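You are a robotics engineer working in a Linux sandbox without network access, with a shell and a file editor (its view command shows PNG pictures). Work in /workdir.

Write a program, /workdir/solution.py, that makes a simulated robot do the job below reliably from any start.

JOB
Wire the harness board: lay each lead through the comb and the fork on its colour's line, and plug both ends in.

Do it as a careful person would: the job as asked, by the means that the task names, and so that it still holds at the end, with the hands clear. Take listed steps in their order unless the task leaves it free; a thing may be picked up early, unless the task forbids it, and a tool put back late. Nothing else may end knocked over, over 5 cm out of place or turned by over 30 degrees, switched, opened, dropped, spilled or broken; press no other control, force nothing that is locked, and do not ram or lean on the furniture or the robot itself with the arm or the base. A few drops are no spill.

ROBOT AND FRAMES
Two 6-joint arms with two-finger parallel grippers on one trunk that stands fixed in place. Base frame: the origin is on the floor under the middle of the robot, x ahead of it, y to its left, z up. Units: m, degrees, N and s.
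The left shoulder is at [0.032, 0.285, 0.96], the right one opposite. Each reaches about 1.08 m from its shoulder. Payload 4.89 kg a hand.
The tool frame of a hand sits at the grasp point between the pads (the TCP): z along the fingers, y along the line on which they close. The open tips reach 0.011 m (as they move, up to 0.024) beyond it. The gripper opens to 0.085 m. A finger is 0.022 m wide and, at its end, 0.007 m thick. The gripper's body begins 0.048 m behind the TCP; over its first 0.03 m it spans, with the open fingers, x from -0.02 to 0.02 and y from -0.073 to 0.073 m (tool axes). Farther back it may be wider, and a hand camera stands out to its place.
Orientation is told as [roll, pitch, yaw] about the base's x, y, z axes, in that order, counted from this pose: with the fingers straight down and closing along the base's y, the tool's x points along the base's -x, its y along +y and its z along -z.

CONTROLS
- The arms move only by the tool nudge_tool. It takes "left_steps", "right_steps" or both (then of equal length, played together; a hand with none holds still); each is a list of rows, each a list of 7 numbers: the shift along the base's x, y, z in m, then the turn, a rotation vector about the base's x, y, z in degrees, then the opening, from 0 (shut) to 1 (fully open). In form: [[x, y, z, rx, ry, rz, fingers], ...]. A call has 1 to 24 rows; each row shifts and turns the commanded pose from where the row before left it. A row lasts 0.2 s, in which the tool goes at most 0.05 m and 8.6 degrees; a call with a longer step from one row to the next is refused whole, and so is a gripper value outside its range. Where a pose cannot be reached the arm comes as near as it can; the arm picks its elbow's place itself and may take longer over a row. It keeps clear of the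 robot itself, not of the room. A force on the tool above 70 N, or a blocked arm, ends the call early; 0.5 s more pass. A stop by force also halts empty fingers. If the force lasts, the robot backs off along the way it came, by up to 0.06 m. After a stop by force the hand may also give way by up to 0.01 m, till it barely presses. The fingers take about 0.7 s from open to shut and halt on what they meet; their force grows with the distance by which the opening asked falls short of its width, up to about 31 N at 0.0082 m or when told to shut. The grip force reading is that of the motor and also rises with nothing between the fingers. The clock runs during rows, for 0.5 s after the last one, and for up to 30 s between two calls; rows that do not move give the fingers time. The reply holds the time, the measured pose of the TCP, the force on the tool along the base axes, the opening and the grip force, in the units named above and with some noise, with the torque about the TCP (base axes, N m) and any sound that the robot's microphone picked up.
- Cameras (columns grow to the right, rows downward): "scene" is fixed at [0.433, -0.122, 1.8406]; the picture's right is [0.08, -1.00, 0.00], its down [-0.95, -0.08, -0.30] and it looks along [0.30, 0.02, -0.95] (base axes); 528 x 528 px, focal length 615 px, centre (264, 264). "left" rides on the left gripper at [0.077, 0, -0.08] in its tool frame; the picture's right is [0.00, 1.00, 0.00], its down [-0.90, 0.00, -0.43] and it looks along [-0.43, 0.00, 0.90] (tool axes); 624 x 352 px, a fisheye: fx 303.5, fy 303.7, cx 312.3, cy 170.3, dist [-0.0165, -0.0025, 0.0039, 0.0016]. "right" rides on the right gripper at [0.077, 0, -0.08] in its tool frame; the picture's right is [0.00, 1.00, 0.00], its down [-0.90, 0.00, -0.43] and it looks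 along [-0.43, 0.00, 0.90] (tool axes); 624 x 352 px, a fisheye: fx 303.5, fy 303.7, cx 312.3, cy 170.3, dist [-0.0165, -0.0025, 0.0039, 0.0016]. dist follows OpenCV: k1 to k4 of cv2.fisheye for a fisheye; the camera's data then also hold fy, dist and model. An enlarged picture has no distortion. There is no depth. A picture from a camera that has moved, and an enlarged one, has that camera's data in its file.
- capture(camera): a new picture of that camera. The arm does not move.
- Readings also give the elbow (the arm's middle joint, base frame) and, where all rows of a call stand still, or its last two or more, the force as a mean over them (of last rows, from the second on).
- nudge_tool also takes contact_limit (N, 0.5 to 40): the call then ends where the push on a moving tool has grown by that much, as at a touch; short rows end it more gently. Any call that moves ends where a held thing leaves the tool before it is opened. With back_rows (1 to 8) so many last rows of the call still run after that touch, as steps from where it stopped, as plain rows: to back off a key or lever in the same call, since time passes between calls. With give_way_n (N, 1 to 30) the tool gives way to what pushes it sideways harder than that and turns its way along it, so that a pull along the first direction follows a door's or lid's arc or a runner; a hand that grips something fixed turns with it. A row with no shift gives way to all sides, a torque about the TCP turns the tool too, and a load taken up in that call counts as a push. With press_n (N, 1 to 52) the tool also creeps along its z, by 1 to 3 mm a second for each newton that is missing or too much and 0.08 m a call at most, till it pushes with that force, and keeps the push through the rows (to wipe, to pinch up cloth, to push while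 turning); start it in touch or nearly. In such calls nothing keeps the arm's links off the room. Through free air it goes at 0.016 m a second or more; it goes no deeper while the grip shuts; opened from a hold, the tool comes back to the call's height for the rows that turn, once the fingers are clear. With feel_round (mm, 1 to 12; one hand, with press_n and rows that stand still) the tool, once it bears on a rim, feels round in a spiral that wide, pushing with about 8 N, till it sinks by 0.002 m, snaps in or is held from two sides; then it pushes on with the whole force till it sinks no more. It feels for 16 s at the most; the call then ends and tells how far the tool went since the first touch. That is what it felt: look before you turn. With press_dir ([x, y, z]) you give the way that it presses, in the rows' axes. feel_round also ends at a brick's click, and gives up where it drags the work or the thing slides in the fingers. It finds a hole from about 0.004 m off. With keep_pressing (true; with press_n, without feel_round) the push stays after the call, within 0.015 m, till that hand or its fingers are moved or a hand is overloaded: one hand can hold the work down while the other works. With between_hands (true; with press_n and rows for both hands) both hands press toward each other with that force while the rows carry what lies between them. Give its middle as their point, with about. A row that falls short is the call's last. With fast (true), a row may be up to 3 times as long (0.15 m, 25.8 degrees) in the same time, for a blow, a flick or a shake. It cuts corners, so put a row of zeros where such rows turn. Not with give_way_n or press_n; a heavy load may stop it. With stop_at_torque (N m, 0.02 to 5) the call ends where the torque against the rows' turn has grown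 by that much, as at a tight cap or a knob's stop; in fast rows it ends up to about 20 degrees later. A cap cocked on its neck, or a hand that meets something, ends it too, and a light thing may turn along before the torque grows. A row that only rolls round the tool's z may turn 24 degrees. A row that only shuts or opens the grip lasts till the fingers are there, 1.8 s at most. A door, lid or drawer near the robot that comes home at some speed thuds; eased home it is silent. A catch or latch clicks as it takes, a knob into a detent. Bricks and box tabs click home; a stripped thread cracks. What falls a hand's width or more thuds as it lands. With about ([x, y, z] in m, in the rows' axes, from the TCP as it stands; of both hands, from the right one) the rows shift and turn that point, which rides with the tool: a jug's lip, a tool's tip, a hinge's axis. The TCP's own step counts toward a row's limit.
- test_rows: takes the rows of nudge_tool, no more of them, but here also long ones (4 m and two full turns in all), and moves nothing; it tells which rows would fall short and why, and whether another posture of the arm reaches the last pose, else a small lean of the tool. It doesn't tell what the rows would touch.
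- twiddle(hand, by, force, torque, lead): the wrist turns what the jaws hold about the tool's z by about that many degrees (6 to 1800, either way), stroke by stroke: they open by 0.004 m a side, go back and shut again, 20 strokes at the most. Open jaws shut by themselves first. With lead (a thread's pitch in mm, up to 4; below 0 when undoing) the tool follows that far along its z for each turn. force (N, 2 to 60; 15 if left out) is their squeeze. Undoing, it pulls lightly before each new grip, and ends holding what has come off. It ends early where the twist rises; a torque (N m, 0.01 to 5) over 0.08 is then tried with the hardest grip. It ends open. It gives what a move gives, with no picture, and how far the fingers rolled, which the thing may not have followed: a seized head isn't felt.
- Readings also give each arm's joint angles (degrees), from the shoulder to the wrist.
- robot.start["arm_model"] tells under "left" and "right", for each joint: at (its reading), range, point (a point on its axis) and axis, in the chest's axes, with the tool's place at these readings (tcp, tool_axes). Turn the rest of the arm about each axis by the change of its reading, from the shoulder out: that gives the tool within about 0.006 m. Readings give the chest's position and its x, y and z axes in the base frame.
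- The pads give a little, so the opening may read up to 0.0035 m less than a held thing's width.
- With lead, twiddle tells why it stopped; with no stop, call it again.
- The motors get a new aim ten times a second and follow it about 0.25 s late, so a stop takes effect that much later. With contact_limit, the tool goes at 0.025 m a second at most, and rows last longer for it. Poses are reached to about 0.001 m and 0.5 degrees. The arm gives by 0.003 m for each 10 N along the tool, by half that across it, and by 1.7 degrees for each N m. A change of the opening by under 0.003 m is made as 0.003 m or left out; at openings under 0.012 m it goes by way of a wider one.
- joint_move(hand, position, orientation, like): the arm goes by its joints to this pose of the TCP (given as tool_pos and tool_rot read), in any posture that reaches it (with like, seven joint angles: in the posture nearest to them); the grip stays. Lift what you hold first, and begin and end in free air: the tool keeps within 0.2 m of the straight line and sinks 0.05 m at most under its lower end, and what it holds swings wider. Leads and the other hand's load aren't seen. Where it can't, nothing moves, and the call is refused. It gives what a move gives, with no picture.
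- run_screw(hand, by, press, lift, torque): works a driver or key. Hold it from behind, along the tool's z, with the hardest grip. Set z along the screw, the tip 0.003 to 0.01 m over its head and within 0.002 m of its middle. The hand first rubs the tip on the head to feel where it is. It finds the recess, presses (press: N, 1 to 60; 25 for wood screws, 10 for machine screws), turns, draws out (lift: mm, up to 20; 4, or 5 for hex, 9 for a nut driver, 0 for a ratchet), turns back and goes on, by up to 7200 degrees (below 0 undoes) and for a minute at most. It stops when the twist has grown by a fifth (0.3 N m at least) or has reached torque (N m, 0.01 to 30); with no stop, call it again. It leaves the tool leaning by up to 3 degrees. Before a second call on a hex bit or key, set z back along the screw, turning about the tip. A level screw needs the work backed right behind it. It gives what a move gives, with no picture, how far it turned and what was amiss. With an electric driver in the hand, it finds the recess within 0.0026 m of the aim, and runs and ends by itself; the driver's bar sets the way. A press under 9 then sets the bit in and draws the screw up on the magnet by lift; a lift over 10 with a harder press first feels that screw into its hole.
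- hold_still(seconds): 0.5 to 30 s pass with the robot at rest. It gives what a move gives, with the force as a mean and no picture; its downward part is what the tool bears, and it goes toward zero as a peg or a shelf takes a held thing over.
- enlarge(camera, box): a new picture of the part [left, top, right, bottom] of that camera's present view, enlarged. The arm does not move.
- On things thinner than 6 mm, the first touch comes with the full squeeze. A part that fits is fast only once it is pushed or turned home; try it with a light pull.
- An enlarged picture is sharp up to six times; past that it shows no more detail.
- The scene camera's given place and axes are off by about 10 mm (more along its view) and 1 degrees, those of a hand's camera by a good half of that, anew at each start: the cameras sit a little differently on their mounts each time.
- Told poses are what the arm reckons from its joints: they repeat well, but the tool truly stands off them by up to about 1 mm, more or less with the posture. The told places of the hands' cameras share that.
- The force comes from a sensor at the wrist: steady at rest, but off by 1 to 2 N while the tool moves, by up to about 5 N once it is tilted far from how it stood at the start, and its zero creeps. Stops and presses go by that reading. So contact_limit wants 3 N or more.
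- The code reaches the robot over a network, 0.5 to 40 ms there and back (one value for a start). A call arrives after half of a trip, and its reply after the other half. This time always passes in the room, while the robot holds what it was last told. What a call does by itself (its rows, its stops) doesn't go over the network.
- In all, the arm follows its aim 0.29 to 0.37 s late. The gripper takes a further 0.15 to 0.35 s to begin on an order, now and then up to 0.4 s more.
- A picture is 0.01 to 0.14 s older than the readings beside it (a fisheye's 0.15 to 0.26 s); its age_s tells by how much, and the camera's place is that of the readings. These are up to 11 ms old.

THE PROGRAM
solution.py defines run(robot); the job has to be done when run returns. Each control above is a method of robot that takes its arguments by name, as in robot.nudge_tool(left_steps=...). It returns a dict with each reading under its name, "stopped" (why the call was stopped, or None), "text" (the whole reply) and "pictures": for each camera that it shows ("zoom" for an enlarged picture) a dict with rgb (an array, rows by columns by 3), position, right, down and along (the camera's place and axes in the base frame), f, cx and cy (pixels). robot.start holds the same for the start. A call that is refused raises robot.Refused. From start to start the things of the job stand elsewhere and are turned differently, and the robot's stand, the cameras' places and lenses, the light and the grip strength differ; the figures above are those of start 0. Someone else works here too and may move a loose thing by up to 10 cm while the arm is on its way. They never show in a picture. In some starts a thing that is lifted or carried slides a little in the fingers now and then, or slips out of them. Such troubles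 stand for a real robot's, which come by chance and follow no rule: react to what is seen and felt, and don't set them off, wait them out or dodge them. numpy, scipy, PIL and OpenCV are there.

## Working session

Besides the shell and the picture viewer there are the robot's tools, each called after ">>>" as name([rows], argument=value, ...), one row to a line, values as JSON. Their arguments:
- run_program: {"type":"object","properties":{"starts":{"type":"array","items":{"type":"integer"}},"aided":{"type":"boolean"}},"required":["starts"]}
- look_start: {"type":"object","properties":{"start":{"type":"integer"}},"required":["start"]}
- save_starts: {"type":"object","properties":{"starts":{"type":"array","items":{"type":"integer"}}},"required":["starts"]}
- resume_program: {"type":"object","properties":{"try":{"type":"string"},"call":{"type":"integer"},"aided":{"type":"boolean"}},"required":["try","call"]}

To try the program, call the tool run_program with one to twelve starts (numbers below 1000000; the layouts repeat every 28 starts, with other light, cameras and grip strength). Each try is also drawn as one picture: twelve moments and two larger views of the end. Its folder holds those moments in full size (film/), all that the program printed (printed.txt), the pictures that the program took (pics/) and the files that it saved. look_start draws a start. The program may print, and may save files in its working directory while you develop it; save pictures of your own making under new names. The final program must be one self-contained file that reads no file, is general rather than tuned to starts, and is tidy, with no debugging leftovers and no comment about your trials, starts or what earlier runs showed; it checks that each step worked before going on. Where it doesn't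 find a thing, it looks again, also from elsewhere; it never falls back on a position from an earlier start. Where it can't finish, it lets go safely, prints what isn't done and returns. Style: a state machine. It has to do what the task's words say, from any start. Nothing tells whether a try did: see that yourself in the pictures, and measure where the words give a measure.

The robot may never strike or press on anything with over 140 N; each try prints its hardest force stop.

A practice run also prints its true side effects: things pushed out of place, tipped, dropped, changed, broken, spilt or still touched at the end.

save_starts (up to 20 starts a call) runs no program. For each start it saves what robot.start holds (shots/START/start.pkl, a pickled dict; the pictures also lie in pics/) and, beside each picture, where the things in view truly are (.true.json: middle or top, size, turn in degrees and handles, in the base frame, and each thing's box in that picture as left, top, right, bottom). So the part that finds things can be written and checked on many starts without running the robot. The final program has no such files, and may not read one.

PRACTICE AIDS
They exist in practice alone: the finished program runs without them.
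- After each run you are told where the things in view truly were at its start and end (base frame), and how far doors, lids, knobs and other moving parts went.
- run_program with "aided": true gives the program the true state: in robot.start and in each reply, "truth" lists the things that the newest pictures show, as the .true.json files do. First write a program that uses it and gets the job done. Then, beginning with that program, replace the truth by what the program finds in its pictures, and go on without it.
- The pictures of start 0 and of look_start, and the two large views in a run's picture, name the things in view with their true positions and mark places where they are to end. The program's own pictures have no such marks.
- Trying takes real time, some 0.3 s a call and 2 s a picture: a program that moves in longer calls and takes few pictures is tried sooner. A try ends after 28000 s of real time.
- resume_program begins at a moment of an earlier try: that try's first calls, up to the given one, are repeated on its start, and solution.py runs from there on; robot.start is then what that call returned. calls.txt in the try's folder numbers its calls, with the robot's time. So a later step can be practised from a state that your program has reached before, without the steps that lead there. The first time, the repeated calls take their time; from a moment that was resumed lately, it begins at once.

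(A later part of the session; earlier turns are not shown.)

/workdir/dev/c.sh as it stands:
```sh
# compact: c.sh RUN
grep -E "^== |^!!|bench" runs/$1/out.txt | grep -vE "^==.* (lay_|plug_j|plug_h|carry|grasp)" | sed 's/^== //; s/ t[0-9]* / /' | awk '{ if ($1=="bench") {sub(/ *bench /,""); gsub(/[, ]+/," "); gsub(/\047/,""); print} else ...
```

```bash
cd /workdir; for s in 31 3 227 229; do echo "### $s"; bash dev/c.sh 055_start$s 700; done
```

```text
### 31
n0 find_board | n2 calibrate | n14 survey | {red: ([[254 287 81] [152 -181 -87]] 0.0) blue: ([[180 264 81] [189 -292 -108]] 1.0) yellow: ([[125 251 93] [145 -314 -87]] 0.0) green: ([[-105 174 90] [-115 -316 -90]] 0.0)} chart [228. 10. 1.1] [red]
n24 look green| n27 relocate green| n34 look green| n76 survey green| {red: ([[254 287 81] [152 -181 -84]] 0.0) blue: ([[180 264 84] [189 -292 -108]] 1.0) yellow: ([[125 251 90] [145 -314 -87]] 0.0)} chart [228. 10. 1.1] [red]
n86 look yellow| n89 relocate yellow| n96 look yellow| n99 survey yellow| {red: ([[254 287 81] [151 -181 -87]] 0.6) blue: ([[180 264 84] [188 -292 -108]] 1.6) yellow: ([[81 226 96] [146 -331 -87]] 0.0)} chart [228. 10. 1.1] [red]
n109 look yellow| !! yellow: a plug has slipped out of the fingers| n116 recover yellow| n133 survey yellow| {red: ([[254 287 81] [151 -181 -87]] 0.0) blue: ([[180 264 84] [189 -292 -108]] 1.0) yellow: ([[-128 106 90] [-41 -435 -57]] 0.0)} chart [228. 10. 1.1] [red]
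n143 look yellow| n183 survey yellow| {red: ([[254 287 81] [151 -181 -87]] 0.0) blue: ([[180 264 84] [188 -292 -108]] 1.0)} chart [228. 10. 1.1] [red]
n193 look blue| n195 fetch blue| n213 survey blue| {red: ([[253 286 81] [138 -162 -78]] 0.0) blue: ([[-125 111 96] [-37 -436 -63]] 0.0)} chart [228. 10. 1.1] [red]
n223 look blue| n263 survey blue| {red: ([[254 287 81] [138 -162 -78]] 0.0)} chart [228. 10. 1.1] [red]
n273 look red| n275 unsnag red| n282 survey red| {red: ([[126 289 96] [136 -182 -78]] 0.0)} chart [186. 16. 16.2] [red]
n292 look red| n294 unsnag red| n294 slide_chart red| n299 survey red| {red: ([[123 144 96] [130 -322 -72]] 0.0)} chart [ 218. -122.5 30.2] [red]
n309 look red| n311 unsnag red| n311 draw_out red| !! red: the cord has not come out of the chart's foot| n345 recover red| n345 survey red| {red: ([[135 311 72] [148 -163 -69]] 0.0)} chart [ 205.5 -117.5 28.8] []
n355 look red| n357 unsnag red| n357 draw_out red| n377 survey red| {red: ([[128 399 84] [115 -79 -84]] 0.0)} chart [ 203. -116. 26.8] []
n387 slide_chart | n392 survey | {red: ([[128 399 84] [115 -79 -87]] 0.0)} chart [245. -58. 12.8] []
n402 slide_chart | n406 survey | {red: ([[128 399 84] [115 -79 -84]] 0.0)} chart [247. -55.5 12.2] []
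n416 look red| n419 relocate red| n426 look red| !! red: the cord has come out of a slot| 
### 3
n0 find_board | n2 calibrate | n14 survey | {red: ([[255 290 81] [152 -178 -84]] 0.0) blue: ([[181 267 84] [189 -289 -108]] 1.0) yellow: ([[125 253 93] [145 -312 -87]] 0.0) green: ([[-105 177 90] [-115 -314 -90]] 0.0)} chart [227.5 9.5 1.2] [red]
n24 look green| n27 relocate green| n34 look green| n76 survey green| {red: ([[255 290 81] [152 -178 -84]] 0.0) blue: ([[181 267 84] [189 -289 -108]] 1.0) yellow: ([[125 253 93] [145 -312 -87]] 0.0)} chart [227.5 9.5 1.2] [red]
n86 look yellow| n89 relocate yellow| n96 look yellow| n98 survey yellow| {red: ([[255 290 81] [151 -179 -87]] 0.6) blue: ([[181 267 84] [189 -289 -108]] 1.6) yellow: ([[85 217 90] [146 -340 -84]] 0.0)} chart [227.5 9. 1.2] [red]
n108 look yellow| n148 survey yellow| {red: ([[255 290 81] [151 -179 -87]] 0.0) blue: ([[181 267 84] [189 -289 -108]] 1.0)} chart [227.5 9.5 1.2] [red]
n158 look blue| n160 fetch blue| n178 survey blue| {red: ([[255 290 81] [135 -159 -78]] 0.6) blue: ([[-124 112 96] [-29 -435 -84]] 0.0)} chart [227.5 9. 1.2] [red]
n188 look blue| n230 survey blue| {red: ([[255 290 81] [135 -159 -78]] 0.0)} chart [227.5 9. 1.2] [red]
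n240 look red| n242 unsnag red| n249 survey red| {red: ([[130 292 99] [132 -180 -78]] 0.0)} chart [186.5 17. 15.8] [red]
n259 look red| n261 unsnag red| n261 slide_chart red| n266 survey red| {red: ([[122 155 96] [127 -313 -75]] 0.0)} chart [ 210.5 -112. 28.5] [red]
n276 look red| n278 unsnag red| n285 survey red| {red: ([[139 158 87] [127 -314 -78]] 0.0)} chart [ 210. -112.5 28.7] [red]
n295 look red| n297 unsnag red| n304 survey red| {red: ([[151 161 84] [127 -315 -81]] 0.0)} chart [ 210. -109.5 28.3] [red]
n314 look red| n316 unsnag red| !! red: a plug does not stay where it is put| n316 recover red| n319 survey red| {red: ([[151 161 84] [127 -315 -81]] 0.0)} chart [ 210. -109.5 28.3] [red]
n329 tug red| !! red: a cord lies where it cannot be taken| n329 recover red| n329 survey red| {red: ([[151 160 81] [127 -315 -81]] 0.0)} chart [ 210. -109.5 28.3] [red]
n339 look red| n341 unsnag red| n348 survey red| {red: ([[126 160 96] [127 -315 -81]] 0.0)} chart [ 209. -106.5 27.9] [red]
n358 look red| n360 unsnag red| n367 survey red| {red: ([[142 163 87] [127 -314 -84]] 0.0)} chart [ 209. -106. 27.8] [red]
n377 look red| n379 unsnag red| n386 survey red| {red: ([[126 163 96] [126 -311 -87]] 0.0)} chart [ 210. -104. 27.6] [red]
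n396 look red| n398 unsnag red| !! red: a plug does not stay where it is put| n398 recover red| n401 survey red| {red: ([[126 163 96] [126 -311 -87]] 0.0)} chart [ 210.5 -103.5 27.4] [red]
n411 tug red| !! red: a cord lies where it cannot be taken| n411 recover red| n411 survey red| {red: ([[126 163 96] [126 -311 -87]] 0.0)} chart [ 210.5 -103.5 27.4] [red]
n421 look red| n423 unsnag red| n430 survey red| {red: ([[136 163 90] [126 -311 -87]] 0.0)} chart [ 211.5 -104.5 27.6] [red]
n440 look red| n442 unsnag red| n449 survey red| {red: ([[151 165 84] [126 -311 -87]] 0.0)} chart [ 211. -104.5 27.5] [red]
n459 look red| n461 unsnag red| n468 survey red| {red: ([[127 165 96] [126 -308 -87]] 0.0)} chart [ 210. -102. 27.2] [red]
n478 look red| n480 unsnag red| !! red: a plug does not stay where it is put| n480 recover red| n483 survey red| {red: ([[127 165 96] [126 -308 -87]] 0.0)} chart [ 210. -102. 27.2] [red]
n493 tug red| !! red: a cord lies where it cannot be taken| n493 recover red| n493 survey red| {red: ([[126 165 96] [126 -308 -87]] 0.0)} chart [ 210. -102. 27.2] [red]
n503 look red| n505 unsnag red| n512 survey red| {red: ([[138 166 90] [125 -306 -87]] 0.0)} chart [ 210.5 -102. 27.3] [red]
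n522 look red| n524 unsnag red| n524 draw_out red| !! red: the cord has not come out of the chart's foot| n563 recover red| n566 survey red| {red: ([[127 447 93] [111 -28 -93]] 0.0)} chart [ 176.5 -108.5 17.5] []
n576 look red| n578 unsnag red| n578 draw_out red| n595 survey red| 
### 227
n0 find_board | n2 calibrate | n14 survey | {red: ([[254 286 81] [151 -182 -87]] 0.0) blue: ([[180 264 84] [188 -292 -108]] 1.0) yellow: ([[125 249 93] [145 -315 -87]] 0.0) green: ([[-105 172 90] [-115 -318 -90]] 0.0)} chart [228. 11. 0.5] [red]
n24 look green| n27 relocate green| n34 look green| n76 survey green| {red: ([[254 286 81] [151 -182 -87]] 0.0) blue: ([[180 264 84] [188 -292 -108]] 1.0) yellow: ([[125 249 93] [145 -315 -87]] 0.0)} chart [228. 11. 0.5] [red]
n86 look yellow| n89 relocate yellow| n96 look yellow| n137 survey yellow| {red: ([[254 286 81] [151 -182 -87]] 0.0) blue: ([[180 264 84] [188 -292 -108]] 1.0)} chart [228. 11. 0.5] [red]
n147 look blue| n149 fetch blue| n167 survey blue| {red: ([[254 286 81] [138 -163 -78]] 0.0) blue: ([[-123 103 93] [-57 -447 -69]] 0.0)} chart [228. 11. 0.5] [red]
n177 look blue| n219 survey blue| {red: ([[254 286 81] [138 -163 -78]] 0.0)} chart [228. 11. 0.5] [red]
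n229 look red| n231 unsnag red| n238 survey red| {red: ([[127 290 96] [136 -182 -78]] 0.0)} chart [183.5 19. 15.5] [red]
n248 look red| n250 unsnag red| n250 slide_chart red| n255 survey red| {red: ([[121 145 96] [135 -321 -72]] 0.0)} chart [ 210.5 -118.5 28.9] [red]
n265 look red| n267 unsnag red| n274 survey red| {red: ([[140 148 87] [134 -321 -75]] 0.0)} chart [ 210.5 -117. 28.6] [red]
n284 look red| n286 unsnag red| n293 survey red| {red: ([[126 150 93] [134 -322 -78]] 0.0)} chart [ 210. -114. 28.1] [red]
n303 look red| n305 unsnag red| !! red: a plug does not stay where it is put| n305 recover red| n308 survey red| {red: ([[126 150 93] [134 -322 -78]] 0.0)} chart [ 210. -114. 28.1] [red]
n318 tug red| !! red: a cord lies where it cannot be taken| n318 recover red| n318 survey red| {red: ([[126 150 93] [134 -322 -78]] 0.0)} chart [ 209.5 -112.5 28. ] [red]
n328 look red| n330 unsnag red| n337 survey red| {red: ([[140 153 87] [133 -322 -81]] 0.0)} chart [ 209. -110.5 27.9] [red]
n347 look red| n349 unsnag red| n356 survey red| {red: ([[126 156 96] [133 -320 -87]] 0.0)} chart [ 208.5 -107. 27.2] [red]
n366 look red| n368 unsnag red| n375 survey red| {red: ([[139 160 90] [132 -317 -87]] 0.0)} chart [ 207.5 -103.5 26.9] [red]
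n385 look red| n387 unsnag red| !! red: a plug does not stay where it is put| n387 recover red| n390 survey red| {red: ([[139 160 90] [132 -317 -87]] 0.0)} chart [ 207.5 -103.5 26.9] [red]
n400 tug red| !! red: a cord lies where it cannot be taken| n400 recover red| n400 survey red| {red: ([[139 160 90] [132 -317 -90]] 0.0)} chart [ 207.5 -103.5 26.9] [red]
n410 look red| n412 unsnag red| n419 survey red| {red: ([[128 161 93] [132 -316 -90]] 0.0)} chart [ 206.5 -100. 26.4] [red]
n429 look red| n431 unsnag red| n438 survey red| {red: ([[150 164 84] [132 -315 -90]] 0.0)} chart [ 206.5 -100. 26.3] [red]
n448 look red| n450 unsnag red| n457 survey red| {red: ([[127 165 96] [132 -311 -90]] 0.0)} chart [206. -95.5 25.8] [red]
n467 look red| n469 unsnag red| !! red: a plug does not stay where it is put| n469 recover red| n472 survey red| {red: ([[127 165 96] [132 -311 -90]] 0.0)} chart [206. -95.5 25.8] [red]
n482 tug red| !! red: a cord lies where it cannot be taken| n482 recover red| n482 survey red| {red: ([[127 165 96] [132 -311 -90]] 0.0)} chart [206. -95.5 25.8] [red]
n492 look red| n494 unsnag red| n501 survey red| {red: ([[140 167 90] [131 -310 -90]] 0.0)} chart [205.5 -94.5 25.6] [red]
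n511 look red| n513 unsnag red| n520 survey red| {red: ([[127 169 96] [131 -307 -90]] 0.0)} chart [205. -91.5 25.3] [red]
n530 look red| n532 unsnag red| n539 survey red| {red: ([[140 171 90] [131 -304 -90]] 0.0)} chart [204.5 -89. 25.1] [red]
n549 look red| n551 unsnag red| !! red: a plug does not stay where it is put| n551 recover red| n554 survey red| {red: ([[140 171 90] [131 -304 -90]] 0.0)} chart [204.5 -89. 25.1] [red]
n564 tug red| !! red: a cord lies where it cannot be taken| n564 recover red| n564 survey red| {red: ([[140 171 90] [131 -304 -90]] 0.0)} chart [204.5 -89. 25.1] [red]
n574 look red| n576 unsnag red| n583 survey red| {red: ([[127 173 96] [131 -301 -90]] 0.0)} chart [204.5 -86. 24.6] [red]
n593 look red| n595 unsnag red| n602 survey red| {red: ([[139 175 90] [130 -299 -90]] 0.0)} chart [203.5 -84.5 24.5] [red]
n612 look red| 
### 229
n0 find_board | n2 calibrate | n14 survey | {red: ([[164 222 90] [166 -267 -90]] 0.0) blue: ([[202 275 96] [251 -285 -96]] 0.0) yellow: ([[100 383 93] [140 -180 -84]] 0.0) green: ([[-125 348 90] [-127 -141 -90]] 0.0)} chart [262.5 12.5 -13. ] [blue]
n24 look green| n66 survey green| {red: ([[164 222 90] [166 -267 -90]] 0.0) blue: ([[202 275 96] [251 -285 -96]] 0.0) yellow: ([[100 383 93] [140 -180 -84]] 0.0)} chart [262.5 12.5 -13. ] [blue]
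n76 look yellow| n116 survey yellow| {red: ([[164 222 90] [166 -267 -90]] 0.0) blue: ([[202 275 96] [251 -285 -96]] 0.0)} chart [262.5 12.5 -13. ] [blue]
n126 look red| n170 survey red| {blue: ([[202 275 96] [251 -285 -96]] 0.0)} chart [262.5 12.5 -13. ] [blue]
n180 look blue| n182 unsnag blue| n189 survey blue| {blue: ([[203 262 90] [146 -294 -111]] 0.0)} chart [224.5 0. -20.4] [blue]
n199 look blue| n201 unsnag blue| n201 slide_chart blue| n206 survey blue| {blue: ([[229 330 48] [175 -186 -78]] 0.0)} chart [228. 97. -32.9] [blue]
n216 look blue| n218 unsnag blue| n218 draw_out blue| !! blue: the cord has not come out of the chart's foot| n254 recover blue| n254 survey blue| {blue: ([[189 165 69] [123 -377 -93]] 0.0)} chart [245.5 75.5 -33.3] []
n264 look blue| n266 unsnag blue| n266 draw_out blue| !! blue: the cord has not come out of the chart's foot| n291 recover blue| n291 survey blue| {blue: ([[147 38 81]] 0.0)} chart [233. 76. -29.] []
{blue: ([[146 37 81] [120 -512 -96]] 0.0)} chart [232.5 75.5 -29.1] []
n314 look blue| n316 unsnag blue| n316 slide_chart blue| n320 survey blue| {blue: ([[143 34 72]] 0.0)} chart [228.5 96.5 -32. ] []
{blue: ([[143 33 72] [119 -509 -102]] 0.0)} chart [227.5 95.5 -31.8] []
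n343 look blue| n345 unsnag blue| n352 survey blue| {blue: ([[141 35 69] [125 -379 -144]] 0.0)} chart [228.5 96.5 -32. ] []
n362 look blue| n364 unsnag blue| n364 draw_out blue| n381 survey blue| {blue: ([[141 35 69] [113 -445 -123]] 0.0)} chart [228.5 96.5 -32. ] []
n391 slide_chart | n396 survey | {blue: ([[141 35 69] [113 -445 -123]] 0.0)} chart [255. 33. -16.5] []
n406 look blue| n409 relocate blue| n416 look blue| !! blue: the cord has come out of a slot| n468 recover blue| !! while freeing the right hand: stopped in row 6 (right hand): the force on the tool changed by as much as was asked; the commanded pose now lies on the row's line, as far along as the tool got| n472 survey blue| {blue: ([[97 -267 -72]] 0.0)} chart [256.5 38. -16.5] []
n482 look blue| n486 relocate blue| n493 look blue| !! blue: the cord has come out of a slot| 
```

```bash
cd /workdir; cat dev/t62.py; cat dev/t15.py; cat src/d_bench.py
```

```text
exec(open('/workdir/dev/t15.py').read())
import time
for run in sorted(glob.glob('/workdir/runs/052_start*')):
    ns=[int(l.split()[1][1:]) for l in open(run+'/out.txt') if l.startswith('==') and ' unsnag ' in l][:7]
    out=[]
    for n in ns:
        w=state(run.split('/')[-1],n); hand=w.bench.snag(w.line,True)
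        if hand not in w.loose: continue
        plug=w.loose[hand]; room=w.room(hand); far=w.room(OTHER[hand],with_chart=False)
        stops=far.chart_holds([w.bench.chart],hand,HOLDING_HOOKS)
        if not stops: continue
        t0=time.time(); d=room.draw(plug,stops[0])
        out.append('%d:(%d,%d)%s h%d'%(n,plug.p[0]*1e3,plug.p[1]*1e3,d and 'yaw%.0f lean%s x%.0f'%(yaw_and_lean(d[0].R)[0],yaw_and_lean(d[0].R)[1][:2].round().astype(int),d[1][-1].p[0]*1e3),sum(room.allows(t,COLLAR_GAP) for t in collars(plug))))
    print(run[-8:],' | '.join(out),flush=True)
import sys; sys.path.insert(0,'/workdir/dev')
from lib import *
class _R:
    class Refused(Exception): pass
def state(run,n):
    src=open('/workdir/dev/hook.py').read()
    g=dict(globals()); import pickle as _pk; g['_pk']=_pk
    exec(src[src.index('def vdump'):src.index('_enl=')]+'_Bench=Bench.__init__\n'+src[src.index('def _dec'):src.index('RIGKEYS=')],g)
    name,st,rg,sf=_pk.load(open('/workdir/runs/%s/log/s%03d.pkl'%(run,n),'rb'))
    r=_R(); r.start=_pk.load(open('/workdir/runs/%s/log/start.pkl'%run if not __import__('os').path.exists(sf) else sf,'rb'))
    w=Wiring(r); w.__dict__.update(g['_dec'](st)); w.rig.__dict__.update(g['_dec'](rg)); return w
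def show(relief,pts=None,name='/workdir/view/a.png',box=None,scale=1):
    h=np.clip((relief.height+0.012)/0.06,0,1); img=cv2.applyColorMap((h*255).astype(np.uint8),cv2.COLORMAP_VIRIDIS)
    img=(0.6*img+0.4*relief.plan.rgb[...,::-1]).astype(np.uint8)
    img=cv2.resize(img,None,fx=scale,fy=scale,interpolation=cv2.INTER_NEAREST)
    if pts is not None:
        bad=pts[:,2]-relief._under(relief.height,pts)<0.3*MM
        for (u,v),b,z in zip(relief.plan.cells(pts),bad,pts[:,2]):
            if z<0.04: cv2.circle(img,(int((u+.5)*scale),int((v+.5)*scale)),1,(0,0,255) if b else (255,255,255),-1)
    if box is not None:
        c=(relief.plan.cells(np.array([box]))[0]*scale).astype(int); img=img[max(0,c[1]-300):c[1]+300,max(0,c[0]-400):c[0]+400]
    cv2.imwrite(name,img)


# --------------------------------------------------------------------------
# What lies on the bench, and where a hand has room
# --------------------------------------------------------------------------

PLUG_CORNERS = np.vstack([BODY_CORNERS, NOSE_CORNERS, BOOT_CORNERS])
PLUG_FOOTPRINT = np.array(list(itertools.product(mm(*range(-11, 12, 2)), mm(*range(-24, 25, 2)), [0.0])))
CORD_RUN = np.outer(mm(*range(-60, -24, 4)), EY)


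def clears_board(points):
    return points[:, 2].min() > 0 and not any(np.all((points > low) & (points < high), axis=1).any() for low, high in BLOCKS)


def find_chart(plan, eye):
    """The cells of the plan that the chart covers (a large white area behind the board), and the chart's pose.

    Its foot is the near side of that area that runs across the line of sight from the eye.
    Chart frame: origin in the middle of its foot, x toward its back, z up.
    """
    beside = plan.seen & np.any(np.abs(plan.points[..., :2]) > BOARD_HALF + 8 * MM, axis=-1)
    grey = plan.rgb.min(axis=-1)
    on_board = plan.seen & (ground_z(plan.points) == 0)
    near = beside & np.all(np.abs(plan.points[..., :2]) < BOARD_HALF + 70 * MM, axis=-1)
    white = beside & (plan.points[..., 0] > 0) & (grey > (np.median(grey[on_board]) + np.median(grey[near])) / 2)
    labels, _ = ndimage.label(morph(morph(white, cv2.MORPH_CLOSE, 4), cv2.MORPH_OPEN, 4))
    areas = np.bincount(labels.ravel(), minlength=2)[1:]
    covered = np.zeros(grey.shape, np.uint8)
    if areas.max() < 4000:
        return covered > 0, None
    hull = cv2.convexHull(np.argwhere(labels == areas.argmax() + 1)[:, ::-1].astype(np.int32))
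    cv2.fillConvexPoly(covered, hull, 1)
    corners = [plan.points[row, column] for column, row in cv2.approxPolyDP(hull, 6, True)[:, 0]]
    middle = np.mean(corners, axis=0)
    sides = [sorted(side, key=lambda end: end[1]) for side in zip(corners, corners[1:] + corners[:1])]
    upright = turn(bearing(middle - eye) / 2 * EZ)
    right, left = max((side for side in sides if np.cross(side[1] - side[0], middle - side[0])[2] < 0),
                      key=lambda side: np.abs((side[1] - side[0]) @ upright) @ (EY - EX))
    return covered > 0, Pose(level(right + left) / 2 + TABLE_Z * EZ, turn((bearing(left - right) - 90) * EZ))


class Bench:
    """The loose plugs and cords, and the height of everything, from a set of views."""

    def __init__(self, views, seated):
        self.plan = plan = Plan(views, *BENCH_AREA, BODY_HALF[2])
        self.covered, self.chart = find_chart(plan, views[-1].camera.p)
        plan.masks &= ~self.covered
        plan.seen &= ~self.covered
        self.begun = [line for line in LINES if seated[line]]
        self.seated = [line.seat(end) for line in LINES for end in seated[line]]
        self.cords = {}
        self.plugs = {line: self._loose_plugs(line, seated[line]) for line in LINES}

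    def _loose_plugs(self, line, seated):
        """The plugs of this lead that are seen in no socket, from left to right."""
        found = [(score, plug) for score, plug in self.plan.plugs(line.channel)
                 if all(length(level(plug.p - seat.p)) > 15 * MM for seat in self.seated)][:4]
        found += [(math.inf, line.seat(end)) for end in seated]
        pairs = [(a, b) for a, b in itertools.combinations(found, 2)
                 if length(a[1](BOOT_END) - b[1](BOOT_END)) < line.cord_length + 25 * MM]
        if seated:
            pairs = [(a, b) for a, b in pairs if a[0] < math.inf == b[0]][:1] if len(seated) == 1 else []
        best, plugs = -math.inf, [] if seated else [plug for _, plug in found[:1]]
        for (score_a, a), (score_b, b) in pairs[:3]:
            cord = self.plan.trace(line.channel, a(1.15 * BOOT_END), b(1.15 * BOOT_END))
            merit = score_a + score_b + 8 * self.plan.at(self.plan.masks[line.channel], cord[None]).mean()
            if merit > best:
                best, plugs, self.cords[line] = merit, [a] if seated else [a, b], cord
        return sorted(plugs, key=lambda plug: -plug.p[1])

    def burden(self, line, others=LINES):
        """How much of the other loose leads lies on this one's cord, or on the board where it is to go."""
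        cord, burden = self.cords.get(line), 0.0
        for other, its_cord in self.cords.items():
            if other is line or other not in others or cord is None:
                continue
            burden += 0.6 * np.any(np.all(np.abs(its_cord[:, :2]) < BOARD_HALF - 6 * MM, axis=1))
            covered = self.plan.at(self.plan.masks[other.channel], cord[None])[0] > 0.5
            runs, count = ndimage.label(ndimage.binary_dilation(covered, iterations=5))
            for run in range(1, count + 1):
                middle = cord[runs == run].mean(axis=0)
                if min(length(level(plug.p - middle)) for plug in self.plugs[other]) < 28 * MM:
                    burden += 0.3
                elif np.linalg.norm(level(its_cord - middle), axis=1).min() < 8 * MM:
                    burden += 1.0
        return burden

    def snag(self, line, known=False):
        """The side on which this lead comes out from behind the chart, if its cord is caught in the chart's foot.

        A cord that is known to have been caught counts as long as it touches the chart.
        """
        if self.chart is None or line not in self.cords:
            return None
        cord = self.cords[line]
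        depth, place, _ = self.chart.inv()(cord).T
        unseen = self.plan.at(self.plan.masks[line.channel], cord[None])[0] < 0.5
        touching = (depth > -10 * MM) & (np.abs(place) < CHART_HALF + 10 * MM)
        hidden = unseen & (depth > -6 * MM) & (np.abs(place) < CHART_HALF)
        caught = place[touching if known else hidden]
        return None if len(caught) < (1 if known else 5) else "left" if caught.mean() > 0 else "right"

    def relief(self, line, others, with_chart=True):
        """The heights round a plug of this lead; others are that lead's further plugs."""
        plugs = [plug for other in LINES if other is not line for plug in self.plugs[other]]
        return Relief(self, line, others + self.seated + plugs, self.covered & with_chart)


class Relief:
    """A height map of the bench, a little widened, for one plug to be handled in."""

    def __init__(self, bench, line, plugs, chart_cells):
        self.plan = plan = bench.plan
        self.ground = ground_z(plan.points).astype(np.float32)
        height = self.ground.copy()
        for other in LINES:
            if other is line:
                continue
            if other in bench.begun:
                cord, top = morph(plan.masks[other.channel], cv2.MORPH_DILATE, 3), PORT_Z + CORD_RADIUS
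            else:
                printed = np.zeros(height.shape, np.uint8)
                cv2.polylines(printed, [np.round(plan.cells(other.printed)).astype(np.int32)], False, 1, 11)
                cord, top = plan.masks[other.channel] & (printed == 0), self.ground + 2 * CORD_RADIUS
            height = np.where(cord, np.maximum(height, top), height).astype(np.float32)
        solids = [box_corners(*block) for block in BLOCKS]
        solids += [pin + box_corners(mm(-2.5, -2.5, 0), (PIN_RADIUS, PIN_RADIUS, PIN_HEIGHT)) for pin in PINS]
        solids += [plug(part) for plug in plugs for part in (BODY_CORNERS * 1.15, NOSE_CORNERS, BOOT_CORNERS, CORD_STUB)]
        for corners in sorted(solids, key=lambda corners: corners[:, 2].max()):
            cv2.fillConvexPoly(height, cv2.convexHull(np.round(plan.cells(corners)).astype(np.int32)),
                               float(corners[:, 2].max()))
        depth = cv2.distanceTransform(chart_cells.astype(np.uint8), cv2.DIST_L2, 3) * plan.cell
        self.height = cv2.dilate(np.maximum(height, TABLE_Z + 4 * depth), disc(1))

    def _under(self, image, points):
        column, row = np.round(self.plan.cells(points)).astype(int).T
        return image[np.clip(row, 0, image.shape[0] - 1), np.clip(column, 0, image.shape[1] - 1)]

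    def clearance(self, points):
        """How far the lowest of these points is above what lies under it."""
        return float((points[:, 2] - self._under(self.height, points)).min())

    def bare(self, plug):
        """Whether the plug would rest on plain ground that has been seen, with no step up behind it for its cord."""
        points = plug(PLUG_FOOTPRINT)
        return bool(np.all(ground_z(plug(CORD_RUN)) <= ground_z(plug.p))
                    and np.all(self._under(self.height, points) < ground_z(plug.p) + 0.1 * MM)
                    and np.all(self._under(self.ground, points) > ground_z(plug.p) - 0.1 * MM)
                    and np.all(self._under(self.plan.seen, points)))
```

```bash
cd /workdir; cat src/c_rig.py; cat src/a_geometry.py
```

```text
# --------------------------------------------------------------------------
# The robot, addressed in the board frame
# --------------------------------------------------------------------------

HANDS = ("left", "right")
SIDE = {"left": 1, "right": -1}
OTHER = {"left": "right", "right": "left"}
FINGERS_DOWN = np.diag([-1.0, 1.0, -1.0])
CAMERA_MOUNT = Pose((0.077, 0.0, -0.08))
CAMERA_LOOK = unit(np.array([-0.43, 0.0, 0.90]))
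FINGER_SECTIONS = np.array([(0, 11, 7), (4.5, 7.5, 13.5), (10, 11, 7), (16, 7.5, 13.5), (23, 11, 7), (32, 15, 14),
                            (38, 15, 30), (50, 15, 39), (62, 18, 48), (78, 20, 58)]) * MM
CAMERA_SECTIONS = np.array([(96, 60, 78), (107, 60, 92), (135, 72, 105)]) * MM
FOREARM_RADIUS = 66 * MM
MAX_YAW = 135.0
ROW_SHIFT, ROW_TURN, ROWS_PER_CALL = 0.046, 8.0, 24


class Trouble(Exception):
    """A step did not work out."""


def attitude(yaw, lean=(0.0, 0.0, 0.0)):
    """Tool axes: fingers down, turned by yaw, then leaned by a level rotation vector."""
    return turn(lean) @ turn(yaw * EZ) @ FINGERS_DOWN


def yaw_and_lean(R):
    axis = np.cross(-EZ, R[:, 2])
    lean = unit(axis) * math.degrees(math.atan2(length(axis), -R[2, 2]))
    return bearing((turn(-lean) @ R @ FINGERS_DOWN)[:, 0]), lean


def between(a, b, share):
    """A tool pose part way from a to b; the wrist never turns through its back."""
    (yaw_a, lean_a), (yaw_b, lean_b) = yaw_and_lean(a.R), yaw_and_lean(b.R)
    return Pose(a.p + share * (b.p - a.p),
                attitude(yaw_a + share * (yaw_b - yaw_a), lean_a + share * (lean_b - lean_a)))


def looking_at(point, distance, R):
    """The tool pose with these axes whose camera has the point in its middle."""
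    return Pose(point - R @ (CAMERA_MOUNT.p + distance * CAMERA_LOOK), R)


def outline(rise, xs, ys):
    """Points round a section of the hand, at a height over the fingertips (tool frame)."""
    middle = np.array([np.mean(xs), np.mean(ys), FINGERTIP - MM - rise])
    spacing = min(6 * MM, 2.5 * MM + rise / 12)
    return along_polyline(rectangle(middle, np.ptp(xs) / 2 * EX, np.ptp(ys) / 2 * EY), spacing)[0]


def finger_points(gap):
    """Points on each of the two fingers at this opening."""
    return [np.vstack([outline(rise, (-half, half), (side * gap / 2, side * (gap / 2 + thickness)))
                       for rise, half, thickness in FINGER_SECTIONS]) for side in (-1, 1)]


@functools.lru_cache(maxsize=32)
def hand_points(gap):
    camera = [outline(rise, (near, far), mm(-17, 17)) for rise, near, far in along_polyline(CAMERA_SECTIONS, 6 * MM)[0]]
    return np.vstack(finger_points(gap) + camera)


class Arm:
    """Link lengths of one arm, taken from the robot's model of it."""

    def __init__(self, model, chest):
        points, axes = np.array(model["point"]), np.array(model["axis"])
        tool_z = np.array(model["tool_axes"])[2]
        wrist = points[6] + tool_z * ((points[5] - points[6]) @ tool_z)
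        self.shoulder = chest + points[0]
        self.tool = length(np.array(model["tcp"]) - wrist)
        self.offset = (wrist - points[0]) @ axes[1]
        self.wrist_link = abs((wrist - points[5]) @ axes[5])
        self.span = sum(length(np.cross(points[i] - points[j], axes[1])) for i, j in ((3, 1), (4, 3)))

    def forearm_end(self, tool):
        """Where the forearm ends when the tool has this pose (base frame)."""
        wrist = tool.p - self.tool * tool.R[:, 2] - self.shoulder
        heading = math.radians(bearing(wrist)) - math.asin(np.clip(self.offset / length(wrist[:2]), -1, 1))
        across = np.array([-math.sin(heading), math.cos(heading), 0.0])
        return self.shoulder + wrist - self.offset * across - self.wrist_link * unit(np.cross(tool.R[:, 2], across))


class Rig:
    """Moves the hands and takes calibrated views."""

    def __init__(self, robot):
        self.robot, self.reading = robot, robot.start
        self.board = Pose()
        self.scene_error = Pose()
        self.mount_error = {hand: Pose() for hand in HANDS}
        self.aim = {hand: self.told(hand) for hand in HANDS}
        self.opening = {hand: 1.0 for hand in HANDS}
        chest = np.array(robot.start["chest position"])
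        self.arms = {hand: Arm(robot.start["arm_model"][hand], chest) for hand in HANDS}
        self.lens = dict(robot.start["pictures"])
        self.lens_on_tool = {hand: self.told(hand).inv() @ told_camera(self.lens[hand]) for hand in HANDS}

    def told(self, hand):
        R = Rotation.from_euler("xyz", self.reading[hand + "_tool_rot"], degrees=True).as_matrix()
        return Pose(self.reading[hand + "_tool_pos"], R @ FINGERS_DOWN)

    def tool(self, hand):
        return self.board.inv() @ self.told(hand)

    def gap(self, hand):
        return self.reading[hand + "_finger_gap"]

    def force(self, hand):
        return np.array(self.reading[hand + "_wrist_force"]) @ self.board.R

    def heard(self, sound):
        return sound in (self.reading.get("heard") or "")

    def slack(self, hand, tool):
        """How much farther the arm could stretch than this pose needs."""
        arm = self.arms[hand]
        return arm.span - length(arm.forearm_end(self.board @ tool) - arm.shoulder)

    def forearm_height(self, hand, tool):
        return self.arms[hand].forearm_end(self.board @ tool)[2] - FOREARM_RADIUS - self.board.p[2]

    def within_reach(self, hand, tool, pivot=None, most=56):
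        """The pose, leaned about the pivot as little as the arm's length needs."""
        pivot = tool.p if pivot is None else pivot
        outward = unit(level(pivot - self.board.inv()(self.arms[hand].shoulder)))
        for angle in range(0, most, 2):
            leaned = Pose(pivot, turn(angle * np.cross(outward, EZ))) @ tool.shifted(-pivot)
            if self.slack(hand, leaned) > 12 * MM:
                return leaned
        raise Trouble(f"a place is out of the {hand} hand's reach")

    def move(self, paths, gaps=None, step=ROW_SHIFT, settle=0, loaded=False, **options):
        """Takes each hand through its list of poses, in step with the other.

        Rows count from where the hand was found after the last move; if that one ended
        loaded, with the arm sprung, they count from where it was told to be.
        Gives the reason why the robot stopped early, or None.
        """
        for hand, gap in (gaps or {}).items():
            self.opening[hand] = min(1.0, gap / FULL_GAP)
        poses = {hand: [self.aim[hand]] for hand in paths}
        for targets in zip(*paths.values()):
            legs = {hand: (poses[hand][-1], self.board @ target) for hand, target in zip(paths, targets)}
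            count = max(self._row_count(a, b, step) for a, b in legs.values())
            for hand, (a, b) in legs.items():
                poses[hand] += [between(a, b, (i + 1) / count) for i in range(count)]
        for hand in paths:
            poses[hand] += [poses[hand][-1]] * settle
        for first in range(0, len(next(iter(poses.values()))) - 1, ROWS_PER_CALL):
            stopped = self._play({hand: poses[hand][first:first + ROWS_PER_CALL + 1] for hand in paths}, loaded, options)
            if stopped:
                return stopped
        return None

    @staticmethod
    def _row_count(a, b, step):
        (yaw_a, lean_a), (yaw_b, lean_b) = yaw_and_lean(a.R), yaw_and_lean(b.R)
        swing = math.hypot(yaw_b - yaw_a, length(lean_b - lean_a)) + 0.3 * length(lean_b - lean_a)
        return max(1, math.ceil(length(b.p - a.p) / step), math.ceil(swing / ROW_TURN))

    def _play(self, poses, loaded, options):
        rows = {hand + "_steps": [[*map(float, b.p - a.p), *map(float, turn_vector(b.R @ a.R.T)), self.opening[hand]]
                                  for a, b in zip(path[:-1], path[1:])] for hand, path in poses.items()}
        self.reading = self.robot.nudge_tool(**rows, **options)
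        self.aim = {hand: self.told(hand) for hand in HANDS}
        if self.reading["stopped"]:
            return self.reading["stopped"]
        for hand, path in poses.items():
            if loaded:
                self.aim[hand] = path[-1]
            elif length(self.aim[hand].p - path[-1].p) > 15 * MM:
                return f"the {hand} hand fell short"
        return None

    def go(self, hand, *poses, gap=None, **options):
        return self.move({hand: list(poses)}, None if gap is None else {hand: gap}, **options)

    def grip(self, hands, gap):
        self.move({hand: [self.tool(hand)] for hand in hands}, {hand: gap for hand in hands})

    def _camera(self, name, told):
        if name == "scene":
            return self.board.inv() @ self.scene_error @ told
        mount = self.told(name) @ CAMERA_MOUNT
        return self.board.inv() @ mount @ self.mount_error[name] @ mount.inv() @ told

    def enlarge(self, name, point, width):
        """A view that shows about this width around the point."""
        lens = self.lens[name]
        told = told_camera(lens) if name == "scene" else self.told(name) @ self.lens_on_tool[name]
        local = self._camera(name, told).inv()(point)
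        rows, columns = lens["rgb"].shape[:2]
        half = min(lens["f"] * width / length(local) / 2, rows / 2 if name == "scene" else 0.4 * rows)
        middle = np.clip(project(lens, local), half, np.array([columns, rows]) - half)
        return self.zoom(name, middle, half)

    def zoom(self, name, middle, half):
        """A view of a square of the camera's pixels."""
        box = [int(round(value)) for value in (*(middle - half), *(middle + half))]
        picture = self.robot.enlarge(camera=name, box=box)["pictures"]["zoom"]
        fingers = None if name == "scene" else [self.tool(name)(finger) for finger in finger_points(self.gap(name))]
        return View(picture, self._camera(name, told_camera(picture)), fingers)
"""Wires the harness board with two arms.

The board is found with the scene camera and then serves as the target on which
all three cameras are calibrated.  Each lead is taken by both plugs, plugged into
the junction, laid through the comb and its fork, and plugged into its holder.

Board frame: origin in the middle of the board's top face, y along the board
toward the junction, x across it toward the red line, z up.
Plug frame: origin in the middle of the body, y toward the nose, z through the
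wide faces.  Lengths are in metres and angles in degrees.
"""
import collections
import contextlib
import functools
import itertools
import math

import cv2
import numpy as np
from scipy import ndimage, sparse
from scipy.optimize import least_squares
from scipy.sparse.csgraph import dijkstra
from scipy.spatial import ConvexHull, KDTree
from scipy.spatial.transform import Rotation

MM = 0.001
EX, EY, EZ = np.eye(3)


# --------------------------------------------------------------------------
# Geometry
# --------------------------------------------------------------------------

def turn(vector):
    """Rotation matrix of a rotation vector in degrees."""
    return Rotation.from_rotvec(vector, degrees=True).as_matrix()


def turn_vector(matrix):
    return Rotation.from_matrix(matrix).as_rotvec(degrees=True)


def unit(vector):
    return vector / np.maximum(np.linalg.norm(vector, axis=-1, keepdims=True), 1e-12)


def length(vector):
    return float(np.linalg.norm(vector))


def level(vector):
    return vector * (1.0, 1.0, 0.0)


def bearing(vector):
    return math.degrees(math.atan2(vector[1], vector[0]))


def mm(*values):
    return np.array(values, float) * MM


class Pose:
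    """A rigid transform: place p and axes R (as columns)."""

    def __init__(self, p=(0.0, 0.0, 0.0), R=np.eye(3)):
        self.p, self.R = np.array(p, float), np.array(R, float)

    @staticmethod
    def of(six):
        return Pose(six[:3], turn(six[3:]))

    def six(self):
        return np.r_[self.p, turn_vector(self.R)]

    def __matmul__(self, other):
        return Pose(self(other.p), self.R @ other.R)

    def __call__(self, points):
        return np.asarray(points) @ self.R.T + self.p

    def inv(self):
        return Pose(-self.p @ self.R, self.R.T)

    def shifted(self, shift):
        return Pose(self.p + shift, self.R)


def flat_plug(middle, heading):
    """Pose of a plug that lies flat with its nose toward this bearing."""
    return Pose(middle, turn((heading - 90) * EZ))


def spread(metres, degrees):
    """Standard deviations of a small rigid motion."""
    return np.r_[np.broadcast_to(metres, 3), np.broadcast_to(degrees, 3)].astype(float)


def robust_fit(residuals, start, sigma, scale):
    """Gauss-Newton with Cauchy weights and a zero-mean Gaussian prior."""
    x = np.array(start, float)
    steps = np.diag(sigma * 1e-3)
    for _ in range(5):
        r = residuals(x)
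        J = np.column_stack([(residuals(x + step) - r) / 1e-3 for step in steps])
        weight = 1.0 / (scale ** 2 + r ** 2)
        x -= sigma * np.linalg.solve(J.T @ (J * weight[:, None]) + np.eye(len(x)),
                                     J.T @ (weight * r) + x / sigma)
    return x


def box_corners(low, high):
    return np.array(list(itertools.product(*zip(low, high))))


# --------------------------------------------------------------------------
# Dimensions of the board, a lead, a finger and the wiring chart
# --------------------------------------------------------------------------

BENCH_HEIGHTS = (0.55, 0.95)
BENCH_AREA = (mm(-220, -620), mm(400, 620))
BOARD_HALF = mm(95, 309.3)
TABLE_Z = -12 * MM
JUNCTION_BOX = (mm(-79, 254, 0), mm(79, 296, 38))
PORT_Z = 20 * MM
COMB_Y = 74.7 * MM
SLOT_PITCH = 18 * MM
PIN_HEIGHT = 42 * MM
PIN_RADIUS = 2.5 * MM
BODY_HALF = mm(9, 13, 7)
BODY_CHAMFER = 1.2 * MM
BOOT_END = mm(0, -23, 0)
CORD_RADIUS = 2 * MM
FULL_GAP = 85 * MM
FINGERTIP = 24 * MM
FINGER_WIDTH = 22 * MM
CHART_HALF, CHART_LEAN, CHART_MIDDLE = 210 * MM, 26.0, mm(70, 0, 0)


class Line:
    """One colour's way over the board: port, comb slot, fork, holder.

    Beyond the fork, its spare cord has room at an angle to one side: the bow, counted toward x.
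    """

    def __init__(self, name, channel, xs, ys, cord_length, bow):
        port_x, slot_x, fork_x, holder_x = mm(*xs)
        fork_y, bend_y, holder_y = mm(*ys)
        self.name, self.channel, self.cord_length, self.bow = name, channel, cord_length, bow
        self.comb = np.array([slot_x, COMB_Y, 0.0])
        self.fork = np.array([fork_x, fork_y, 0.0])
        self.mouth = {"junction": Pose([port_x, JUNCTION_BOX[0][1], PORT_Z]),
                      "holder": Pose([holder_x, holder_y, PORT_Z], turn(180 * EZ))}
        self.label = np.array([port_x, 273.4 * MM, JUNCTION_BOX[1][2]])
        self.holder_box = (np.array([holder_x, holder_y, 0.0]) + mm(-16, -32, 0),
                           np.array([holder_x, holder_y, 0.0]) + mm(16, 0, 36))
        self.holder = np.mean(self.holder_box, axis=0)
        self.printed = np.array([(x, y, 0.0) for x, y in (
            (port_x, JUNCTION_BOX[0][1]), (port_x, 189.4 * MM), (slot_x, COMB_Y + 35 * MM),
            (slot_x, COMB_Y - 30 * MM), (fork_x, fork_y + 30 * MM), (fork_x, fork_y - 30 * MM),
            (holder_x, bend_y), (holder_x, holder_y))])

    def seat(self, end):
        """Pose of a plug that is home at this end."""
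        return self.mouth[end] @ Pose(-BODY_HALF[1] * EY)


LINES = [Line("red", 0, (60, 27, 62, 68), (-45.0, -140, -189.9), 0.443, 25),
         Line("blue", 1, (20, 9, 20, 23), (-109.6, -215, -264.3), 0.518, -10),
         Line("yellow", 2, (-20, -9, -20, -23), (-109.6, -215, -264.3), 0.518, 10),
         Line("green", 3, (-60, -27, -62, -68), (-45.0, -140, -189.9), 0.443, -25)]
WHITE, DARK = 4, 5
PINS = np.unique(np.round([slot + side * SLOT_PITCH / 2 * EX for line in LINES
                           for slot in (line.comb, line.fork) for side in (-1, 1)], 6), axis=0)
BLOCKS = [JUNCTION_BOX] + [line.holder_box for line in LINES]


def along_polyline(corners, spacing, margin=0.0):
    """Evenly spaced points on a polyline, away from its corners, and their tangents."""
    points, tangents = [], []
    for a, b in zip(corners[:-1], corners[1:]):
        span = length(b - a)
        for s in np.linspace(margin, span - margin, max(2, round(span / spacing))):
            points.append(a + unit(b - a) * s)
            tangents.append(unit(b - a))
    return np.array(points), np.array(tangents)


def rectangle(middle, u, v):
    return np.array([middle + a * u + b * v for a, b in ((-1, -1), (1, -1), (1, 1), (-1, 1), (-1, -1))])


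class Marks:
    """Sample points of one printed stripe or edge of the board."""

    def __init__(self, corners, spacing, margin, channel, width, facing=EZ):
        self.points, self.tangents = along_polyline(corners, spacing, margin)
        self.channel, self.width, self.facing = channel, width, facing


def board_marks():
    marks = [Marks(rectangle(np.zeros(3), 89 * MM * EX, 303.25 * MM * EY), 12 * MM, 8 * MM, DARK, 0.5 * MM)]
    for line in LINES:
        marks.append(Marks(line.printed, 7 * MM, 7 * MM, line.channel, 2.4 * MM))
        marks.append(Marks(rectangle(line.label, 15.15 * MM * EX, 15.15 * MM * EY),
                           5 * MM, 5 * MM, line.channel, None))
        for mouth in line.mouth.values():
            marks.append(Marks(rectangle(mouth.p, 7 * MM * EX, 5 * MM * EZ), 2 * MM, 1.5 * MM,
                               WHITE, 0.8 * MM, -mouth.R[:, 1]))
    return marks


MARKS = board_marks()
BODY_CORNERS = np.array([sign * (BODY_HALF - BODY_CHAMFER * (1 - axis))
                         for sign in box_corners([-1] * 3, [1] * 3) for axis in np.eye(3)])
```

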